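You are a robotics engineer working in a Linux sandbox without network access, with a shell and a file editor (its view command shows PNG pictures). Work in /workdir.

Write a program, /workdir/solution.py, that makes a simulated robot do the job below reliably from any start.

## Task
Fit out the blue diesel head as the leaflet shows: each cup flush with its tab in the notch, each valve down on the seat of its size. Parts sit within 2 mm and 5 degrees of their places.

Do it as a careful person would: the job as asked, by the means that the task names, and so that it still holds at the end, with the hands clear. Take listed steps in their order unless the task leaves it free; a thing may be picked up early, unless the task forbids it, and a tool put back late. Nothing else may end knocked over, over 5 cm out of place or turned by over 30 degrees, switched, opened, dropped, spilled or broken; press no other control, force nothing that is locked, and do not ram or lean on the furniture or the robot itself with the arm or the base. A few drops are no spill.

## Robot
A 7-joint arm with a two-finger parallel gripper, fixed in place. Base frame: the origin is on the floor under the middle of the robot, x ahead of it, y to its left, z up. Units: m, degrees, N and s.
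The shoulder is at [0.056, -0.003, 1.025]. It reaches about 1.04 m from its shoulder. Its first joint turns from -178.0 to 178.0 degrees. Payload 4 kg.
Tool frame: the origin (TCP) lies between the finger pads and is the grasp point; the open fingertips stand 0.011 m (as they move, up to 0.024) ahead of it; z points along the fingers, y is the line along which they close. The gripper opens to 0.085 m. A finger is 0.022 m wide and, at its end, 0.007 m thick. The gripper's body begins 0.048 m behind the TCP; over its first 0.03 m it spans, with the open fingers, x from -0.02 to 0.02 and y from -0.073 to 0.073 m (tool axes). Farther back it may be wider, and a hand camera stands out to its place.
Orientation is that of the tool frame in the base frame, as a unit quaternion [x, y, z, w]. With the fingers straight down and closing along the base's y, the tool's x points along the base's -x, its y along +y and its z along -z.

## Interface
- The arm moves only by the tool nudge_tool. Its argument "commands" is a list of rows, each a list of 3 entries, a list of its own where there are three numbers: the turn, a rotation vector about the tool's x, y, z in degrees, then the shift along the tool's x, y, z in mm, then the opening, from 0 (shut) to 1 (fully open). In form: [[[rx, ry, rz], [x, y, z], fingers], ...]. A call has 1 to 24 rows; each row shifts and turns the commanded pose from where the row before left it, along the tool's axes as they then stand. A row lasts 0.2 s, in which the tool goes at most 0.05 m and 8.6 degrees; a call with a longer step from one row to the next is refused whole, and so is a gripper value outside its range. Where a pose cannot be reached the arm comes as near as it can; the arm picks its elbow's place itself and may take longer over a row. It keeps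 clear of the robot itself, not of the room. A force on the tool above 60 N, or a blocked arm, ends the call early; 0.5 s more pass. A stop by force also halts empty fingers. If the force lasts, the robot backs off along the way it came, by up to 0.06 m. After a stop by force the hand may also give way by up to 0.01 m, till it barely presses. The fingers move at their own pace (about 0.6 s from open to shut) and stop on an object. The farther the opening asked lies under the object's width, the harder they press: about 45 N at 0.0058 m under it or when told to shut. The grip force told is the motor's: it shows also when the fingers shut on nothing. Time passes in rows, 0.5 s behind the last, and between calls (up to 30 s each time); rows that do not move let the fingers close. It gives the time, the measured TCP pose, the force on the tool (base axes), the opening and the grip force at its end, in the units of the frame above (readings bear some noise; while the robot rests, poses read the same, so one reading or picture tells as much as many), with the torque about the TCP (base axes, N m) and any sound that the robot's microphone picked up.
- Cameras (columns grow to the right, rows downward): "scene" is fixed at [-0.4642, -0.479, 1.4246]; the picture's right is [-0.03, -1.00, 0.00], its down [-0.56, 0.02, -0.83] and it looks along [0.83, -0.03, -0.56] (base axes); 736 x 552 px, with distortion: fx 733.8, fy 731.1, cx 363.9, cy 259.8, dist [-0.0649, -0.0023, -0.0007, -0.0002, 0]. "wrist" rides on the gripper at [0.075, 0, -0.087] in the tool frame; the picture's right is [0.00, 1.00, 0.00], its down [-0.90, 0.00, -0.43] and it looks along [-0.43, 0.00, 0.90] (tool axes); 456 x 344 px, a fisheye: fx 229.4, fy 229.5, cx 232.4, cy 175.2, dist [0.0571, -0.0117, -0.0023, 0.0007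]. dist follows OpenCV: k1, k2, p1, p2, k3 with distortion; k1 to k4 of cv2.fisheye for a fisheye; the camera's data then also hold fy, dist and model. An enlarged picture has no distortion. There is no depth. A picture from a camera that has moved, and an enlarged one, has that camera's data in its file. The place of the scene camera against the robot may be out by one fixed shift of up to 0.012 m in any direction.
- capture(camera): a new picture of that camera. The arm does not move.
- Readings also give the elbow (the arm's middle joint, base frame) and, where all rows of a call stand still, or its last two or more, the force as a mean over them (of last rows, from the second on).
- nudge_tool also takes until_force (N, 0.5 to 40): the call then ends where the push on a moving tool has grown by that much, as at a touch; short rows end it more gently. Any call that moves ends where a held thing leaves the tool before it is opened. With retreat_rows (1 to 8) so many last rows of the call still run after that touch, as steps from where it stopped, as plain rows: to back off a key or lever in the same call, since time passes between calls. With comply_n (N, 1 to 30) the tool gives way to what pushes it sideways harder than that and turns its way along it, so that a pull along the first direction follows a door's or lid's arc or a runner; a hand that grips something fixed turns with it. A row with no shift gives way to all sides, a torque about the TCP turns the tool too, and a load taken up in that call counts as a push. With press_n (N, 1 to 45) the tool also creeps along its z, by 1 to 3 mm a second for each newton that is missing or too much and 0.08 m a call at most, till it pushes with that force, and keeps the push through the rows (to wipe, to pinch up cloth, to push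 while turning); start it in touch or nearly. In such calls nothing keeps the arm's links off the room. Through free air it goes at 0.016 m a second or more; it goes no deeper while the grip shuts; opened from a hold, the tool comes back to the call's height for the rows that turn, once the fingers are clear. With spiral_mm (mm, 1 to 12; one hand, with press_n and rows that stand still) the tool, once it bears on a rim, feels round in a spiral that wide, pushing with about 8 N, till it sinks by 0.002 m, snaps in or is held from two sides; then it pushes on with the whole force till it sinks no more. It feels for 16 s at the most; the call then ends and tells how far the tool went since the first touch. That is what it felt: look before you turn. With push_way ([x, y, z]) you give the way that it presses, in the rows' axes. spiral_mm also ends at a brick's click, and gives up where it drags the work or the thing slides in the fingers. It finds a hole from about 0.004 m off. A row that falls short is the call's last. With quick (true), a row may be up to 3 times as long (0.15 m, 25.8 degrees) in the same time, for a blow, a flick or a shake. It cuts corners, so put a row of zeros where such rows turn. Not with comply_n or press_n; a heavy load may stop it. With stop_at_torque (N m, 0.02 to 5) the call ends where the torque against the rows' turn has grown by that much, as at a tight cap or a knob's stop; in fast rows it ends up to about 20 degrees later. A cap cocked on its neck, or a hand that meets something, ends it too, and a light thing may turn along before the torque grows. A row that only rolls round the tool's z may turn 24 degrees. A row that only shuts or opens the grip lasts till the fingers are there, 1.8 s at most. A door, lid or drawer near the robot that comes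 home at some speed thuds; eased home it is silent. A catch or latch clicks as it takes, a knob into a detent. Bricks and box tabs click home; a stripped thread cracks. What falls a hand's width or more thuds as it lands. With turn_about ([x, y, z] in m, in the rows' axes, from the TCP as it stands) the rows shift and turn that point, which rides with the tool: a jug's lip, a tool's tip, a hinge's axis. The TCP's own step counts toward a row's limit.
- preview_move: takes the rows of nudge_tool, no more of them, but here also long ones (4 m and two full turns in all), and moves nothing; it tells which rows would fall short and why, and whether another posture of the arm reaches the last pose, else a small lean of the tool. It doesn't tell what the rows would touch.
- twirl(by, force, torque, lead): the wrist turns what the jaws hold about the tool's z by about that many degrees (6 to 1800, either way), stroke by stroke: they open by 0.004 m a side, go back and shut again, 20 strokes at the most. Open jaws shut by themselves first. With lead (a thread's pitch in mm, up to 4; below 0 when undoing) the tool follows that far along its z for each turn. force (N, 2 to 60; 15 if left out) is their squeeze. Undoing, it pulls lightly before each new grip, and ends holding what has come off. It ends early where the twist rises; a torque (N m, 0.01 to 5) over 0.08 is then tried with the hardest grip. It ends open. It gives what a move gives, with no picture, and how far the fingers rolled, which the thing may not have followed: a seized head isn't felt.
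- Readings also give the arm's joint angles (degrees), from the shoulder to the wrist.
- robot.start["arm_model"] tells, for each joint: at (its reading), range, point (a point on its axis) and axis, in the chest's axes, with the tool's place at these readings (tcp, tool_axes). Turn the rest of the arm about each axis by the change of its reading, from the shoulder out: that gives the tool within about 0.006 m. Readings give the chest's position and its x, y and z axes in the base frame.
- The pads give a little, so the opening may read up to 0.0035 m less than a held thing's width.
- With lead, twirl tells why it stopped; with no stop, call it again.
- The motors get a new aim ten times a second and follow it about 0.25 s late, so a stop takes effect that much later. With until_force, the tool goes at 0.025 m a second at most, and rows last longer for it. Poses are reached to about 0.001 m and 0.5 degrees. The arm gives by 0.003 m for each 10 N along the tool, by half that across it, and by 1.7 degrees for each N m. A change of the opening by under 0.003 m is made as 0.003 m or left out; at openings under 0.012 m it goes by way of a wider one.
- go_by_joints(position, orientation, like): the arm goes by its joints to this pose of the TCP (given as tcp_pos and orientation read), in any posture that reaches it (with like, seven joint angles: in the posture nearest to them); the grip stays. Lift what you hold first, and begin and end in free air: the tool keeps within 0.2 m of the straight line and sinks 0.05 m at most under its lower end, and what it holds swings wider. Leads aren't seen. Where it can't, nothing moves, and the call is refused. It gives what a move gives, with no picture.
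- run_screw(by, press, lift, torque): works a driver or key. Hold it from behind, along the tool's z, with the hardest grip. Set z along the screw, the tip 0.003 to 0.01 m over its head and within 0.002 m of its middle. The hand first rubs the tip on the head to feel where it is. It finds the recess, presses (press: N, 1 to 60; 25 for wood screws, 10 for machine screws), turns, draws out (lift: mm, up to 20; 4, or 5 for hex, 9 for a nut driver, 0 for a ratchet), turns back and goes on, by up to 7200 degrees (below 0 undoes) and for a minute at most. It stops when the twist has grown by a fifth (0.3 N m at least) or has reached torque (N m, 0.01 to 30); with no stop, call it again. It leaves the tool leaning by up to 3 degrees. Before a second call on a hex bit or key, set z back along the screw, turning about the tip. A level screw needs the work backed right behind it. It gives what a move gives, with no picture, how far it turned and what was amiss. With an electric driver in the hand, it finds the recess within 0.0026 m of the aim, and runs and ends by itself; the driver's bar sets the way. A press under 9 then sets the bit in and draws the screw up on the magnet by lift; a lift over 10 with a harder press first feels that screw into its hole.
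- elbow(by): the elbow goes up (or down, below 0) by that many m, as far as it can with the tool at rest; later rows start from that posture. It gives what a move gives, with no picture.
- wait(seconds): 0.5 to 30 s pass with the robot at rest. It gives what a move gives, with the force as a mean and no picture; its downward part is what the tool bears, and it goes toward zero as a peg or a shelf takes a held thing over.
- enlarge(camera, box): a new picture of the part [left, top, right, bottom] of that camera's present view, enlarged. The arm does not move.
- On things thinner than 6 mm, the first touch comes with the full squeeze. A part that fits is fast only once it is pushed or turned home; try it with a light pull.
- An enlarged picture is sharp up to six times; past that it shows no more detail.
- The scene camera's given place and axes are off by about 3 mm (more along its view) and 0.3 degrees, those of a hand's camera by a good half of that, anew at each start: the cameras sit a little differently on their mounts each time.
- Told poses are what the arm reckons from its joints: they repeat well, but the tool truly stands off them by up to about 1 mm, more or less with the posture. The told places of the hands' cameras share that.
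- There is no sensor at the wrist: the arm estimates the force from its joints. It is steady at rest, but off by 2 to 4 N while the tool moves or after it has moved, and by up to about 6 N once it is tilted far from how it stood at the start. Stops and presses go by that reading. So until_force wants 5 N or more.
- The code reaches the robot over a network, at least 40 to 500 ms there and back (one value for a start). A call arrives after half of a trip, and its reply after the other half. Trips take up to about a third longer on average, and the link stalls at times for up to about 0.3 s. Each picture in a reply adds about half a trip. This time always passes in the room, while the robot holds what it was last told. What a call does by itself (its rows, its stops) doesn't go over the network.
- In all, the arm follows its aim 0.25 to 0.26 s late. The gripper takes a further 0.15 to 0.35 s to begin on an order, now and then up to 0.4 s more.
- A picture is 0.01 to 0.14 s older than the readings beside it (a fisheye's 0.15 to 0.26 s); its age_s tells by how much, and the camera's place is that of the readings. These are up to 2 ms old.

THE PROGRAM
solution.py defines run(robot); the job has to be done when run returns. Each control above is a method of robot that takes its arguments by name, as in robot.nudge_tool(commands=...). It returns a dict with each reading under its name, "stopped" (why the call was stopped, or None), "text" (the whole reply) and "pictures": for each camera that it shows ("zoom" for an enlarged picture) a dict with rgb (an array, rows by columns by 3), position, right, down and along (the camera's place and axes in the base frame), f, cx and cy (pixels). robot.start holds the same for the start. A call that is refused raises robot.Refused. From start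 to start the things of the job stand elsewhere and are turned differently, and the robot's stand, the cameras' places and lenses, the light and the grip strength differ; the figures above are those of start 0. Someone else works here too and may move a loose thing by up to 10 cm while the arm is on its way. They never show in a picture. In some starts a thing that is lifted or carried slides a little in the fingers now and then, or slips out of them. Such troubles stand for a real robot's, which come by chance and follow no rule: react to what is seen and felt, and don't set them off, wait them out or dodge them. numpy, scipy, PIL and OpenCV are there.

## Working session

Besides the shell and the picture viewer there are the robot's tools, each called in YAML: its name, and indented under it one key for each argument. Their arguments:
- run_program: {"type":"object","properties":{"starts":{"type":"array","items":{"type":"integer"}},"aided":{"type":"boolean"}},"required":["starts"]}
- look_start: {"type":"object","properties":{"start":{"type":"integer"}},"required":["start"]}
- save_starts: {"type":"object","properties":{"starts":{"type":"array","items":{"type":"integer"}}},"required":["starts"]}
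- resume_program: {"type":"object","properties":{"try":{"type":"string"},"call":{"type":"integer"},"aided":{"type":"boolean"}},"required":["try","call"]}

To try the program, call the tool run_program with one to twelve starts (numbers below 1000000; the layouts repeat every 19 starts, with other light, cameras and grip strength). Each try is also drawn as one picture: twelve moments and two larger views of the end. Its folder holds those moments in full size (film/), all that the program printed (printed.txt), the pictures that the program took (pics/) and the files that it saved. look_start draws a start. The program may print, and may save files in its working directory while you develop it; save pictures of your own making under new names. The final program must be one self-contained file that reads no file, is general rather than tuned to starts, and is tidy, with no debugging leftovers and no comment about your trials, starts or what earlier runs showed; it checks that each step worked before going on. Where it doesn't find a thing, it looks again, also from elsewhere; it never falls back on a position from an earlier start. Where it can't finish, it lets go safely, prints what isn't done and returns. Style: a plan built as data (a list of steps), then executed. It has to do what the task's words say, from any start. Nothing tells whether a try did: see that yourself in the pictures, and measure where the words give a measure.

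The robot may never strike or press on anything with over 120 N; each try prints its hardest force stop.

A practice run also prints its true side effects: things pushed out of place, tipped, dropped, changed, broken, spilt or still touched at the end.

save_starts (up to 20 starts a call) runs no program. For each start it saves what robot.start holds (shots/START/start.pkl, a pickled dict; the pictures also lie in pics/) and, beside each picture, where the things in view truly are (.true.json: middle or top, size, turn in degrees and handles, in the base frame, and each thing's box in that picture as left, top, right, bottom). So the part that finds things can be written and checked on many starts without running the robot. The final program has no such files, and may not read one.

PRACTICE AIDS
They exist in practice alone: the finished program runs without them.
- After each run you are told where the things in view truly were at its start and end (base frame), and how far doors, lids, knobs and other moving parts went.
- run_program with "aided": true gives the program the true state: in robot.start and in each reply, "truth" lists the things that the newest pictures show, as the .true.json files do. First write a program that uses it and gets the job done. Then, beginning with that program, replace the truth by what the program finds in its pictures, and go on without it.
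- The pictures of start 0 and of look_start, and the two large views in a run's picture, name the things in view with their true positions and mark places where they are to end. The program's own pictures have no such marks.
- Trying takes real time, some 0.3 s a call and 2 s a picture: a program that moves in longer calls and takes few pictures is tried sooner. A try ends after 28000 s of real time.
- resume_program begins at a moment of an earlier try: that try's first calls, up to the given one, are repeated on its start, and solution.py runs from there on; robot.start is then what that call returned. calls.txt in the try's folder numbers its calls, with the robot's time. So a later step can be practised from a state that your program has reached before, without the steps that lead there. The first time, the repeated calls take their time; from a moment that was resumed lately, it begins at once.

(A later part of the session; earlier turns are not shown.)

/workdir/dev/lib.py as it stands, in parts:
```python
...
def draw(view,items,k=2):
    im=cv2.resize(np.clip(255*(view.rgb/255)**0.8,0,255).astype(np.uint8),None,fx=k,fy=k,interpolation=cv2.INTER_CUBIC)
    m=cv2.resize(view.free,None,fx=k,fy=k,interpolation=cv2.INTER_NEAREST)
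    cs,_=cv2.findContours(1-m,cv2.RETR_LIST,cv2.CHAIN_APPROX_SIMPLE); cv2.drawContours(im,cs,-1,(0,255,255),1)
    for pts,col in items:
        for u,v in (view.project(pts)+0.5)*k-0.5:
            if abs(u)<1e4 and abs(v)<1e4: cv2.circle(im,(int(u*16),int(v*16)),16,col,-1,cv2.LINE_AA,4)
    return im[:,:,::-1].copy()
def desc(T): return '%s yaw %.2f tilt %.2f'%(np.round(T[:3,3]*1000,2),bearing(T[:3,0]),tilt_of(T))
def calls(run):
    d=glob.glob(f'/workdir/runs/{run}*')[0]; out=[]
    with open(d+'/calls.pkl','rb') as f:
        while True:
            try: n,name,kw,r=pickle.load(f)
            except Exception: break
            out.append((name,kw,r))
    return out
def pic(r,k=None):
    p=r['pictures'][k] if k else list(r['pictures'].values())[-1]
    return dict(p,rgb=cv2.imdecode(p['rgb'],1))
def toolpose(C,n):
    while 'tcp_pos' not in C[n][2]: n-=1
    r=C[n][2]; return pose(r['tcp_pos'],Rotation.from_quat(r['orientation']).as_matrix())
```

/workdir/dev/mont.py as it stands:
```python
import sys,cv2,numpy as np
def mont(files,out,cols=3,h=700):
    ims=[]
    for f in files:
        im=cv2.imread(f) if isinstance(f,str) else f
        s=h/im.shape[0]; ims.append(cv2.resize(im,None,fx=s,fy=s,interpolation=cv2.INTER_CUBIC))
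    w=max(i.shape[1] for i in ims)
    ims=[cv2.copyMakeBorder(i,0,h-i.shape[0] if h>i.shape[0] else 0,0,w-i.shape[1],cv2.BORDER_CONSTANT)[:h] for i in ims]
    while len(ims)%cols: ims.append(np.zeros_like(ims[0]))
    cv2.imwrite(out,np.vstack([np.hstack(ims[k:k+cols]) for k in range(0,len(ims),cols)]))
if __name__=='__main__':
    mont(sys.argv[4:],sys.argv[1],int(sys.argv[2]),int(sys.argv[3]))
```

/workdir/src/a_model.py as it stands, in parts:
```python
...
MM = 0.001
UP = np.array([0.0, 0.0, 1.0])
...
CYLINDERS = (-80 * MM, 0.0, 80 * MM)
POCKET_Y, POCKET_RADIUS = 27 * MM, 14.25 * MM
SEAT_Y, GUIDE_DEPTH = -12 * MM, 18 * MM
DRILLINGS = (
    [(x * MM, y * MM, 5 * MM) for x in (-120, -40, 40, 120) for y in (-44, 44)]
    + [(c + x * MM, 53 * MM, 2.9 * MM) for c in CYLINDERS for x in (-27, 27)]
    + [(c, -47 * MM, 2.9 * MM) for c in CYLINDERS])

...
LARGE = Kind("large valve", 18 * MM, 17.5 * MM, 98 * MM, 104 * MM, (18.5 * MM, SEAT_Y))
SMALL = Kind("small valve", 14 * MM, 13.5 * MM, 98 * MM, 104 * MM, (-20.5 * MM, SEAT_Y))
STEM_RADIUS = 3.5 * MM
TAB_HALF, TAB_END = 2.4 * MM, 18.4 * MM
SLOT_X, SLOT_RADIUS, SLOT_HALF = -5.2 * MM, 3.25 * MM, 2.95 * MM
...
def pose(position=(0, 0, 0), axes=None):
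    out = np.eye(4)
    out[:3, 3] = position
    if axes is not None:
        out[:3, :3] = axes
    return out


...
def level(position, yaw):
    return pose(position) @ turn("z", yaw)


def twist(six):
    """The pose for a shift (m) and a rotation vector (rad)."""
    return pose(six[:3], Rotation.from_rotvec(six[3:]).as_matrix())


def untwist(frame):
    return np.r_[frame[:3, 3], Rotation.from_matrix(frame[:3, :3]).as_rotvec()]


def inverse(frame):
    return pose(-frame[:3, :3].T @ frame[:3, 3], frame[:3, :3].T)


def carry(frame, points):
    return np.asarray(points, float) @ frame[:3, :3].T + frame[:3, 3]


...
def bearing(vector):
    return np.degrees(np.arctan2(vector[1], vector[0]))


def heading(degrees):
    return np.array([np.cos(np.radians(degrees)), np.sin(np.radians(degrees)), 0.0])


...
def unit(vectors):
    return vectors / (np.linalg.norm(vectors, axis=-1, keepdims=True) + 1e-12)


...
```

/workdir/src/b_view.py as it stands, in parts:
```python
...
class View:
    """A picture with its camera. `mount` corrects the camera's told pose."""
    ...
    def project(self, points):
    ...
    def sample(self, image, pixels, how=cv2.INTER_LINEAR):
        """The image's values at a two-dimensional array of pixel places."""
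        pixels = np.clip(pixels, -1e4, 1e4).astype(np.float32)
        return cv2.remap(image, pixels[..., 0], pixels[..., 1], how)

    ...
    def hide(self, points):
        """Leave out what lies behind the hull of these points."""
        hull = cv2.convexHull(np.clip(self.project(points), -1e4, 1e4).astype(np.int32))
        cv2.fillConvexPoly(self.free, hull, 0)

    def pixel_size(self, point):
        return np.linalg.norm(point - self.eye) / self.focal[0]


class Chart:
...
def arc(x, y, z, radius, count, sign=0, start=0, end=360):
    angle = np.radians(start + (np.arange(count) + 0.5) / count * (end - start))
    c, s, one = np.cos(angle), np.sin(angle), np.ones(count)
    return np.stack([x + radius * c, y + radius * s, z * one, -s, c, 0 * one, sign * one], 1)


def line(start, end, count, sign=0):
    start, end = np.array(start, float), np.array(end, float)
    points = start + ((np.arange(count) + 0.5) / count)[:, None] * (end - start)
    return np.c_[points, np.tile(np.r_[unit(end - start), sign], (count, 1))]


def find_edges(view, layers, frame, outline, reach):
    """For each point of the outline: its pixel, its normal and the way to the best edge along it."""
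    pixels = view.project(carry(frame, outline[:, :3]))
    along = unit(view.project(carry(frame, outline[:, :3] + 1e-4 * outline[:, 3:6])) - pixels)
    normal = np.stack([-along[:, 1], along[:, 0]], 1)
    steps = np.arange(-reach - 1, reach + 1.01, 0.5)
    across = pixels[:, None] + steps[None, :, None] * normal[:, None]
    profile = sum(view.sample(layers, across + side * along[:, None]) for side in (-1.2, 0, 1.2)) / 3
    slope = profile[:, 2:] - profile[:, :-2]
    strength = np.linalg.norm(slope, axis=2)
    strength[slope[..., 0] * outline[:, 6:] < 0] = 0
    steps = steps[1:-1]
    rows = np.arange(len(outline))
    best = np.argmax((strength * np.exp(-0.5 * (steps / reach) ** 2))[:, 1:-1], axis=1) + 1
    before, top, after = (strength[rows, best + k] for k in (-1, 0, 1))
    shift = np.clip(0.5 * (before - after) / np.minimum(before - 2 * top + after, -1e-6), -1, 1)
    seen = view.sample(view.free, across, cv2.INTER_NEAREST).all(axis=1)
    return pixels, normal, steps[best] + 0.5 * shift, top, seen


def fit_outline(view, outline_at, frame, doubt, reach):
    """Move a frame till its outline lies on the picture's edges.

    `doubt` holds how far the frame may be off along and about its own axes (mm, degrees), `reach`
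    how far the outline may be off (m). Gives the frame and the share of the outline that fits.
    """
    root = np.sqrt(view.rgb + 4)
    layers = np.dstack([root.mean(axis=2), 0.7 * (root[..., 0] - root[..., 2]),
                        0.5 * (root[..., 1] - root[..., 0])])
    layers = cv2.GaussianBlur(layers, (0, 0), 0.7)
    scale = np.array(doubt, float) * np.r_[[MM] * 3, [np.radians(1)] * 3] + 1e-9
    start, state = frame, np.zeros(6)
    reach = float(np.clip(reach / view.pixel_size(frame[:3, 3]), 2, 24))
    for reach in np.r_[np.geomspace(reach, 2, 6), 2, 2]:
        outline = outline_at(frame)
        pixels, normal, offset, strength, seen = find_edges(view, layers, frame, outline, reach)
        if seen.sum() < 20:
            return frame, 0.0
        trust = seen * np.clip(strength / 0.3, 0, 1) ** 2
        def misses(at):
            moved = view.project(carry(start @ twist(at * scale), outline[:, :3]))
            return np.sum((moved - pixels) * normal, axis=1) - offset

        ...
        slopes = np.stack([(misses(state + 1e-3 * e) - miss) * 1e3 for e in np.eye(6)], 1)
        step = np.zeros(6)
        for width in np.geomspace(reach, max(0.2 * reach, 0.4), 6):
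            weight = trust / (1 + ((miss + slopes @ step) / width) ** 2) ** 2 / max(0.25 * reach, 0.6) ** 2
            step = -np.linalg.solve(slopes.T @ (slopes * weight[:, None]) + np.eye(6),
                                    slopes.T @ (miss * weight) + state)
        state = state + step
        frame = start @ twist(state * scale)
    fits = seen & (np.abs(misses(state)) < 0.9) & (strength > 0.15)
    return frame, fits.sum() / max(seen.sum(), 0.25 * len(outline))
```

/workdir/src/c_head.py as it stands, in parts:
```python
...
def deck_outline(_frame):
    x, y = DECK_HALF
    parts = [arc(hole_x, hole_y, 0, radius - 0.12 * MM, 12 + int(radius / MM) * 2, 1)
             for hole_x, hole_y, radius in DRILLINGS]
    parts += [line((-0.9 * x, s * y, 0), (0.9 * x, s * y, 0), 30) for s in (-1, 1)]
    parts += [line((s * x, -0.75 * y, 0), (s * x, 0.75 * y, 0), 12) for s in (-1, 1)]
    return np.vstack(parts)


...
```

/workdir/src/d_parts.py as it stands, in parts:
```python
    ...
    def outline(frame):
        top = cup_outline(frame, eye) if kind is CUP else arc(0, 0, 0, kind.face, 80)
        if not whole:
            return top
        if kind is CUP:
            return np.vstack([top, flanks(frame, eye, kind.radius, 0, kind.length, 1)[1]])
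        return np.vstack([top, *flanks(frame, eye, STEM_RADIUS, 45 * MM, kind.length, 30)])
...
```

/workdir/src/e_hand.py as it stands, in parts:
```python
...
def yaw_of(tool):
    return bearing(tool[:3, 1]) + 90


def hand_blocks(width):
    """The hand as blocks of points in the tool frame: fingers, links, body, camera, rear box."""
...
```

View /workdir/pics/a.jpg

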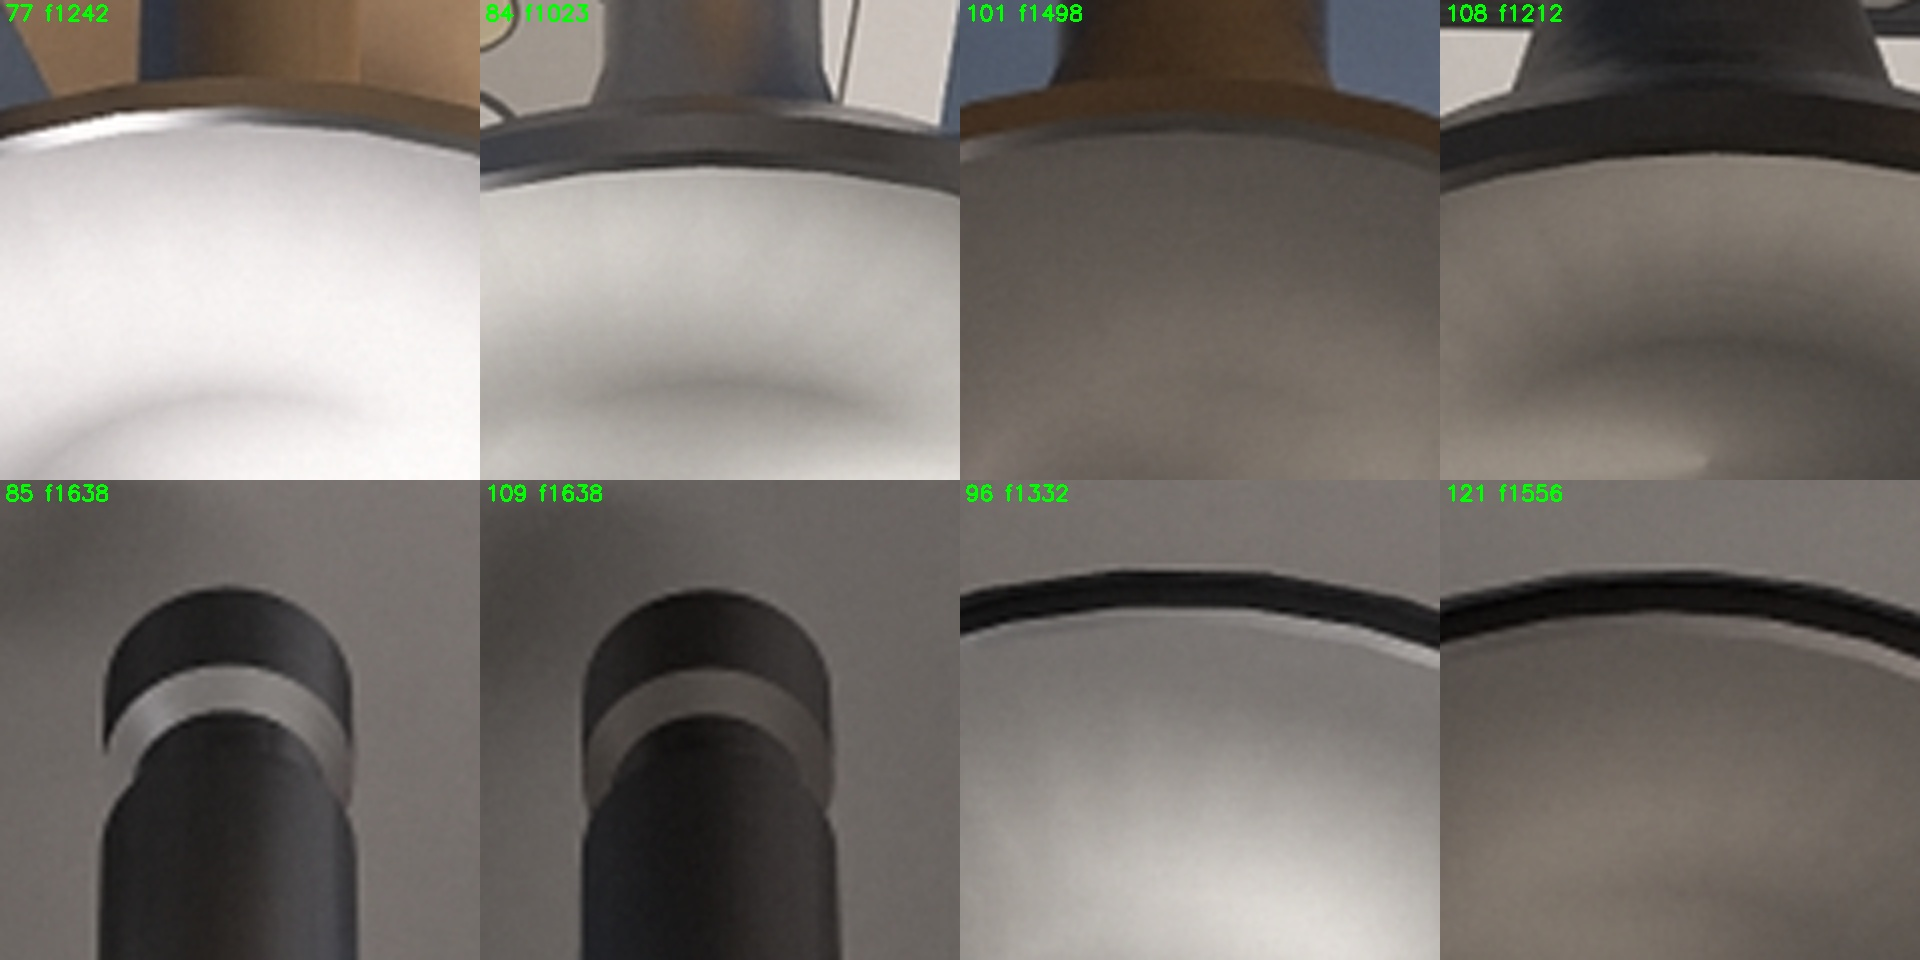

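```bash
cd /workdir; python3 - <<'E'
import re
p='src/a_model.py'; s=open(p).read()
s=s.replace('POCKET_Y, POCKET_RADIUS = 27 * MM','POCKET_Y, POCKET_RADIUS = 25 * MM').replace('SEAT_Y, GUIDE_DEPTH = -12 * MM','SEAT_Y, GUIDE_DEPTH = -14 * MM')
s=s.replace('for y in (-44, 44)','for y in (-46, 42)').replace('53 * MM, 2.9','51 * MM, 2.9').replace('-47 * MM, 2.9','-49 * MM, 2.9')
s=s.replace('STEM_RADIUS = 3.5 * MM\n','STEM_RADIUS, RIM_HEIGHT = 3.5 * MM, 1.6 * MM\n')
open(p,'w').write(s)
p='src/b_view.py'; s=open(p).read()
a=s.index('def find_edges'); 
s=s[:a]+'''def light_layers(view, blur):
    """Brightness and two colour differences in linear light, in which blur leaves edges in place."""
    light = ((view.rgb + 4) / 128) ** 2.2
    layers = np.dstack([light.mean(axis=2), 0.7 * (light[..., 0] - light[..., 2]),
                        0.5 * (light[..., 1] - light[..., 0])])
    return cv2.GaussianBlur(layers, (0, 0), blur)


def trace(view, frames, outline):
    """The outline's pixels in one or many frames, with the directions along and across it."""
    spin = np.swapaxes(frames[..., :3, :3], -1, -2)
    points = outline[:, :3] @ spin + frames[..., None, :3, 3]
    pixels = view.project(points)
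    along = unit(view.project(points + 1e-4 * outline[:, 3:6] @ spin) - pixels)
    return pixels, along, np.stack([-along[..., 1], along[..., 0]], -1)


def edge_strength(slope, light, sign):
    """How marked a change of light is to the eye; zero where it runs the wrong way."""
    return 2.6 * np.linalg.norm(slope, axis=-1) / (light + 0.01) ** 0.77 * (slope[..., 0] * sign >= 0)


def best_frame(view, outline, frames, step):
    """Of many frames, about `step` apart, the one whose outline lies best on edges, and its score."""
    frames = np.array(frames)
    blur = max(0.7 * step / view.pixel_size(frames[0, :3, 3]), 0.8)
    layers, scores = light_layers(view, blur), []
    for some in np.array_split(frames, len(frames) // 1000 + 1):
        pixels, along, normal = trace(view, some, outline)
        right, left, ahead, behind = (view.sample(layers, pixels + blur * way)
                                      for way in (normal, -normal, along, -along))
        light = (right[..., 0] + left[..., 0]) / 2
        marked = edge_strength(right - left, light, outline[:, 6]) - edge_strength(ahead - behind, light, 0)
        scores.append(np.mean(np.tanh(np.maximum(marked, 0) / 0.6)
                              * view.sample(view.free, pixels, cv2.INTER_NEAREST), axis=1))
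    scores = np.concatenate(scores)
    return frames[np.argmax(scores)], scores.max()


def find_edges(view, layers, frame, outline, reach):
    """For each point of the outline: its pixel, its normal and the way to the best edge along it."""
    pixels, along, normal = trace(view, frame, outline)
    steps = np.arange(-reach - 1, reach + 1.01, 0.5)
    across = pixels[:, None] + steps[None, :, None] * normal[:, None]
    profile = sum(view.sample(layers, across + side * along[:, None]) for side in (-1.2, 0, 1.2)) / 3
    light = ndimage.uniform_filter1d(profile[..., 0], 25, axis=1)[:, 1:-1]
    strength = edge_strength(profile[:, 2:] - profile[:, :-2], light, outline[:, 6:])
    steps = steps[1:-1]
    rows = np.arange(len(outline))
    best = np.argmax((strength * np.exp(-0.5 * (steps / reach) ** 2))[:, 1:-1], axis=1) + 1
    before, top, after = (strength[rows, best + k] for k in (-1, 0, 1))
    shift = np.clip(0.5 * (before - after) / np.minimum(before - 2 * top + after, -1e-6), -1, 1)
    seen = view.sample(view.free, across, cv2.INTER_NEAREST).all(axis=1)
    return pixels, normal, steps[best] + 0.5 * shift, top, seen


'''+s[s.index('def fit_outline'):]
a=s.index('    root = np.sqrt(view.rgb + 4)\n    layers = np.dstack([root.mean'); b=s.index('    scale = np.array(doubt')
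s=s[:a]+'    layers = light_layers(view, 0.7)\n'+s[b:]
s=s.replace('(np.abs(misses(state)) < 0.9) & (strength > 0.15)','(np.abs(misses(state)) < 1.2) & (strength > 0.12)')
open(p,'w').write(s)
p='src/c_head.py'; s=open(p).read()
s=s.replace("    parts += [line((-0.9 * x","    parts += [arc(c, POCKET_Y, 0, POCKET_RADIUS - 0.1 * MM, 24, 0, 115, 425) for c in CYLINDERS]\n    parts += [line((-0.9 * x")
open(p,'w').write(s)
E
cd dev; cat > t24.py <<'E'
from lib import *
for run in ('009_start3','009_start1','008_start2'):
  C=calls(run)
  head=level(np.array([326.18-1.4,-622.0+1.4,855.82])*MM,45.)
  for n in (4,6,8,10,12):
    T=toolpose(C,n); v=View(pic(C[n][2]))
    for block in hand_blocks(0.085)[:5]: v.hide(carry(T,block))
    fr,share=fit_outline(v,deck_outline,head,(4,4,4,1,1,1),6*MM)
    o=np.vstack([arc(c, POCKET_Y, 0, POCKET_RADIUS-0.1*MM, 24, 0, 115, 425) for c in CYLINDERS])
    p,nr,off,st,seen=find_edges(v,light_layers(v,0.7),fr,o,3)
    print(run,n,desc(fr),'%.2f'%share,'pocket off %.2f'%(np.median(off[seen])*v.pixel_size(fr[:3,3])/MM))
E
python3 t24.py; grep -E "mount|felt" ../runs/009_start1/printed.txt | cut -c1-100
```

```text
009_start3 4 [ 325.5  -621.82  856.18] yaw 45.07 tilt 0.15 1.00 pocket off -0.02
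009_start3 6 [ 324.97 -620.12  855.57] yaw 45.02 tilt 0.18 1.00 pocket off -0.01
009_start3 8 [ 322.75 -619.06  855.39] yaw 44.99 tilt 0.15 1.00 pocket off -0.03
009_start3 10 [ 324.5  -619.74  856.19] yaw 45.06 tilt 0.14 0.99 pocket off -0.03
009_start3 12 [ 325.32 -622.09  856.07] yaw 45.08 tilt 0.21 0.99 pocket off -0.01
009_start1 4 [ 323.92 -620.14  857.6 ] yaw 44.88 tilt 0.23 0.99 pocket off 0.04
009_start1 6 [ 325.17 -620.9   857.93] yaw 44.84 tilt 0.13 1.00 pocket off 0.03
009_start1 8 [ 326.1  -620.62  857.81] yaw 44.82 tilt 0.16 1.00 pocket off 0.00
009_start1 10 [ 324.72 -621.28  857.98] yaw 44.90 tilt 0.15 0.99 pocket off 0.01
009_start1 12 [ 324.31 -620.37  857.9 ] yaw 44.87 tilt 0.16 1.00 pocket off 0.02
008_start2 4 [ 324.15 -621.96  858.6 ] yaw 44.83 tilt 0.23 1.00 pocket off 0.03
008_start2 6 [ 325.52 -620.55  856.82] yaw 44.83 tilt 0.13 1.00 pocket off 0.02
008_start2 8 [ 323.4  -618.22  857.38] yaw 44.81 tilt 0.07 1.00 pocket off 0.01
008_start2 10 [ 324.84 -619.68  857.84] yaw 44.84 tilt 0.16 0.99 pocket off 0.01
008_start2 12 [ 324.51 -622.37  857.14] yaw 44.90 tilt 0.18 1.00 pocket off 0.02
[12 28s] mount [ 0.84 -0.78  1.3 ] [-0.21  0.02 -0.12] [ 326.62 -621.5   856.45] yaw 44.98 tilt 0.07
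[15 36s] felt -1.550 [-0.2, 0.0, 0.8]
```

```bash
cd /workdir/dev; cat > t25.py <<'E'
from lib import *
C=calls('009_start1')
mount=twist(np.r_[np.array([0.84,-0.78,1.3])*MM,np.radians([-0.21,0.02,-0.12])])
st=C[0][2]; cam=inverse(toolpose(C,0))@View(pic(st,'wrist')).told
mount=inverse(cam)@pose((0,0,1.55*MM))@cam@mount
def facing(frame,eye): return bearing(carry(inverse(frame),eye))
def rim(kind,frame,eye):
    f=facing(frame,eye)
    return np.vstack([arc(0,0,0,kind.face,30,0,f+120,f+240),arc(0,0,0,kind.face,30,0,f-60,f+60),arc(0,0,-RIM_HEIGHT,kind.radius-0.05*MM,20,0,f-60,f+60)])
def tip(kind,frame,eye,g=4.5,neck=2.7,gn=4.9):
    f=facing(frame,eye); L=kind.length; r=STEM_RADIUS
    l,rr=heading(f+88)*r,heading(f-88)*r
    return np.vstack([line(l-UP*(L-8*MM),l-UP*(L-22*MM),10,1),line(rr-UP*(L-22*MM),rr-UP*(L-8*MM),10,1),
      arc(0,0,0.4*MM-L,r,20,1,f-85,f+85),arc(0,0,g*MM-L,r,14,-1,f-70,f+70),arc(0,0,gn*MM-L,neck*MM,10,1,f-60,f+60)])
ims=[]
for kind,g,p0,prior in ((LARGE,25,28,(314.71,-393.09,843.9)),(SMALL,53,56,(271.34,-427.06,843.9)),(LARGE,81,84,(304.29,-469.63,843.9)),(SMALL,105,108,(347.77,-435.78,843.9))):
    T=toolpose(C,g); v=View(pic(C[g][2]),mount); fr=level(np.array(prior)*MM,yaw_of(T))
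    s=np.arange(-3,3.1,0.2)*MM
    f1,sc=best_frame(v,rim(kind,fr,v.eye),[fr@pose((x,y,0)) for x in s for y in s],0.2*MM)
    f2,sh=fit_outline(v,lambda f:rim(kind,f,v.eye),f1,(0.3,0.3,0,0,0,0),0.2*MM)
    f3,sh3=fit_outline(v,lambda f:rim(kind,f,v.eye),f2,(1,1,1,0,0,0),0.2*MM)
    print(kind.name,'grasp',untwist(inverse(fr)@f1)[:3]/MM,sc,untwist(inverse(fr)@f2)[:3]/MM,sh,'free',untwist(inverse(fr)@f3)[:3]/MM,sh3)
    held=inverse(T)@f2
    T=toolpose(C,p0); v=View(pic(C[p0][2]),mount); fr=T@held
    f1,sc=best_frame(v,rim(kind,fr,v.eye),[fr@pose((0,y,z)) for z in np.arange(-14,5,0.2)*MM for y in s/2],0.2*MM)
    f2,sh=fit_outline(v,lambda f:rim(kind,f,v.eye),f1,(0,0.3,0.3,0,0,0),0.2*MM)
    print('   patch',untwist(inverse(fr)@f1)[:3]/MM,sc,untwist(inverse(fr)@f2)[:3]/MM,sh)
    ims.append(draw(v,[(carry(f2,rim(kind,f2,v.eye)[:,:3]),(255,0,0))],2)[150:750,150:750])
    v=View(pic(C[p0+1][2]),mount); fr=f2
    t=time.time()
    f1,sc=best_frame(v,tip(kind,fr,v.eye),[fr@twist(np.radians([0,0,0,a,b,0])) for a in np.arange(-3,3,0.17) for b in np.arange(-6,6,0.17)],0.3*MM)
    f2,sh=fit_outline(v,lambda f:tip(kind,f,v.eye),f1,(0,0,0,0.3,0.3,0),0.2*MM)
    print('   tip',np.degrees(untwist(inverse(fr)@f1)[3:]),sc,np.degrees(untwist(inverse(fr)@f2)[3:]),sh,time.time()-t,carry(f2,(0,0,-.049)),[x for x in C[p0+1][2]['truth'] if x['centre'][2]>0.88])
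    ims.append(draw(v,[(carry(f2,tip(kind,f2,v.eye)[:,:3]),(255,0,0))],4)[700:1300,600:1200])
mont(ims,'/workdir/pics/a.jpg',4,480)
E
python3 t25.py | cut -c1-220
```

```text
large valve grasp [-0.2 -1.2  0. ] 0.8859846 [-0.1477 -1.1977 -0.    ] 0.85 free [-0.0339 -1.2003  0.0907] 0.85
   patch [-0.  -0.3 -0.2] 0.8189394 [ 0.     -0.4383 -0.3756] 0.75
   tip [ 0.74 -0.05 -0.  ] 0.9655121 [ 0.689  -0.1341 -0.0006] 0.84375 0.06711816787719727 [ 0.2747 -0.6313  0.9124] [{'name': 'large intake valve', 'centre': [0.272, -0.631, 0.913], 'size': [0.036, 0.036, 0.098], 'yaw':
small valve grasp [ 0.  -0.4  0. ] 0.7800773 [ 0.1547 -0.554  -0.    ] 0.55 free [ 1.5788 -0.399   1.0773] 0.8875
   patch [ 0.  -0.1 -0.2] 0.7990785 [ 0.      0.0255 -0.0836] 0.425
   tip [0.06 0.12 0.  ] 0.9139366 [ 0.1175 -0.0404 -0.0001] 0.84375 0.06568002700805664 [ 0.336  -0.5692  0.9133] [{'name': 'small exhaust valve', 'centre': [0.334, -0.569, 0.913], 'size': [0.028, 0.028, 0.098], 'yaw': -
large valve grasp [-0.8 -0.4  0. ] 0.95196116 [-0.8275 -0.2813  0.    ] 0.9125 free [-0.1637 -0.2694  0.3824] 0.875
   patch [ 0.  -0.5 -0.8] 0.7669965 [ 0.     -0.3146 -0.8774] 0.625
   tip [-0.28 -0.39 -0.  ] 0.96028453 [-0.3064 -0.4536  0.0001] 0.84375 0.06323862075805664 [ 0.3888 -0.5185  0.9131] [{'name': 'large intake valve', 'centre': [0.386, -0.518, 0.914], 'size': [0.036, 0.036, 0.098], 'yaw'
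small valve grasp [-0.4 -1.6  0. ] 0.7507692 [-0.1654 -1.7536 -0.    ] 0.625 free [ 0.5046 -1.6597  0.4881] 0.725
   patch [ 0.  -0.3 -0.2] 0.6960465 [ 0.     -0.4587 -0.2433] 0.525
   tip [ 1.25  0.29 -0.  ] 0.91688657 [ 1.1584  0.2221 -0.0005] 0.8125 0.06502032279968262 [ 0.2234 -0.6816  0.9138] [{'name': 'small exhaust valve', 'centre': [0.221, -0.681, 0.914], 'size': [0.028, 0.028, 0.098], 'yaw'
```

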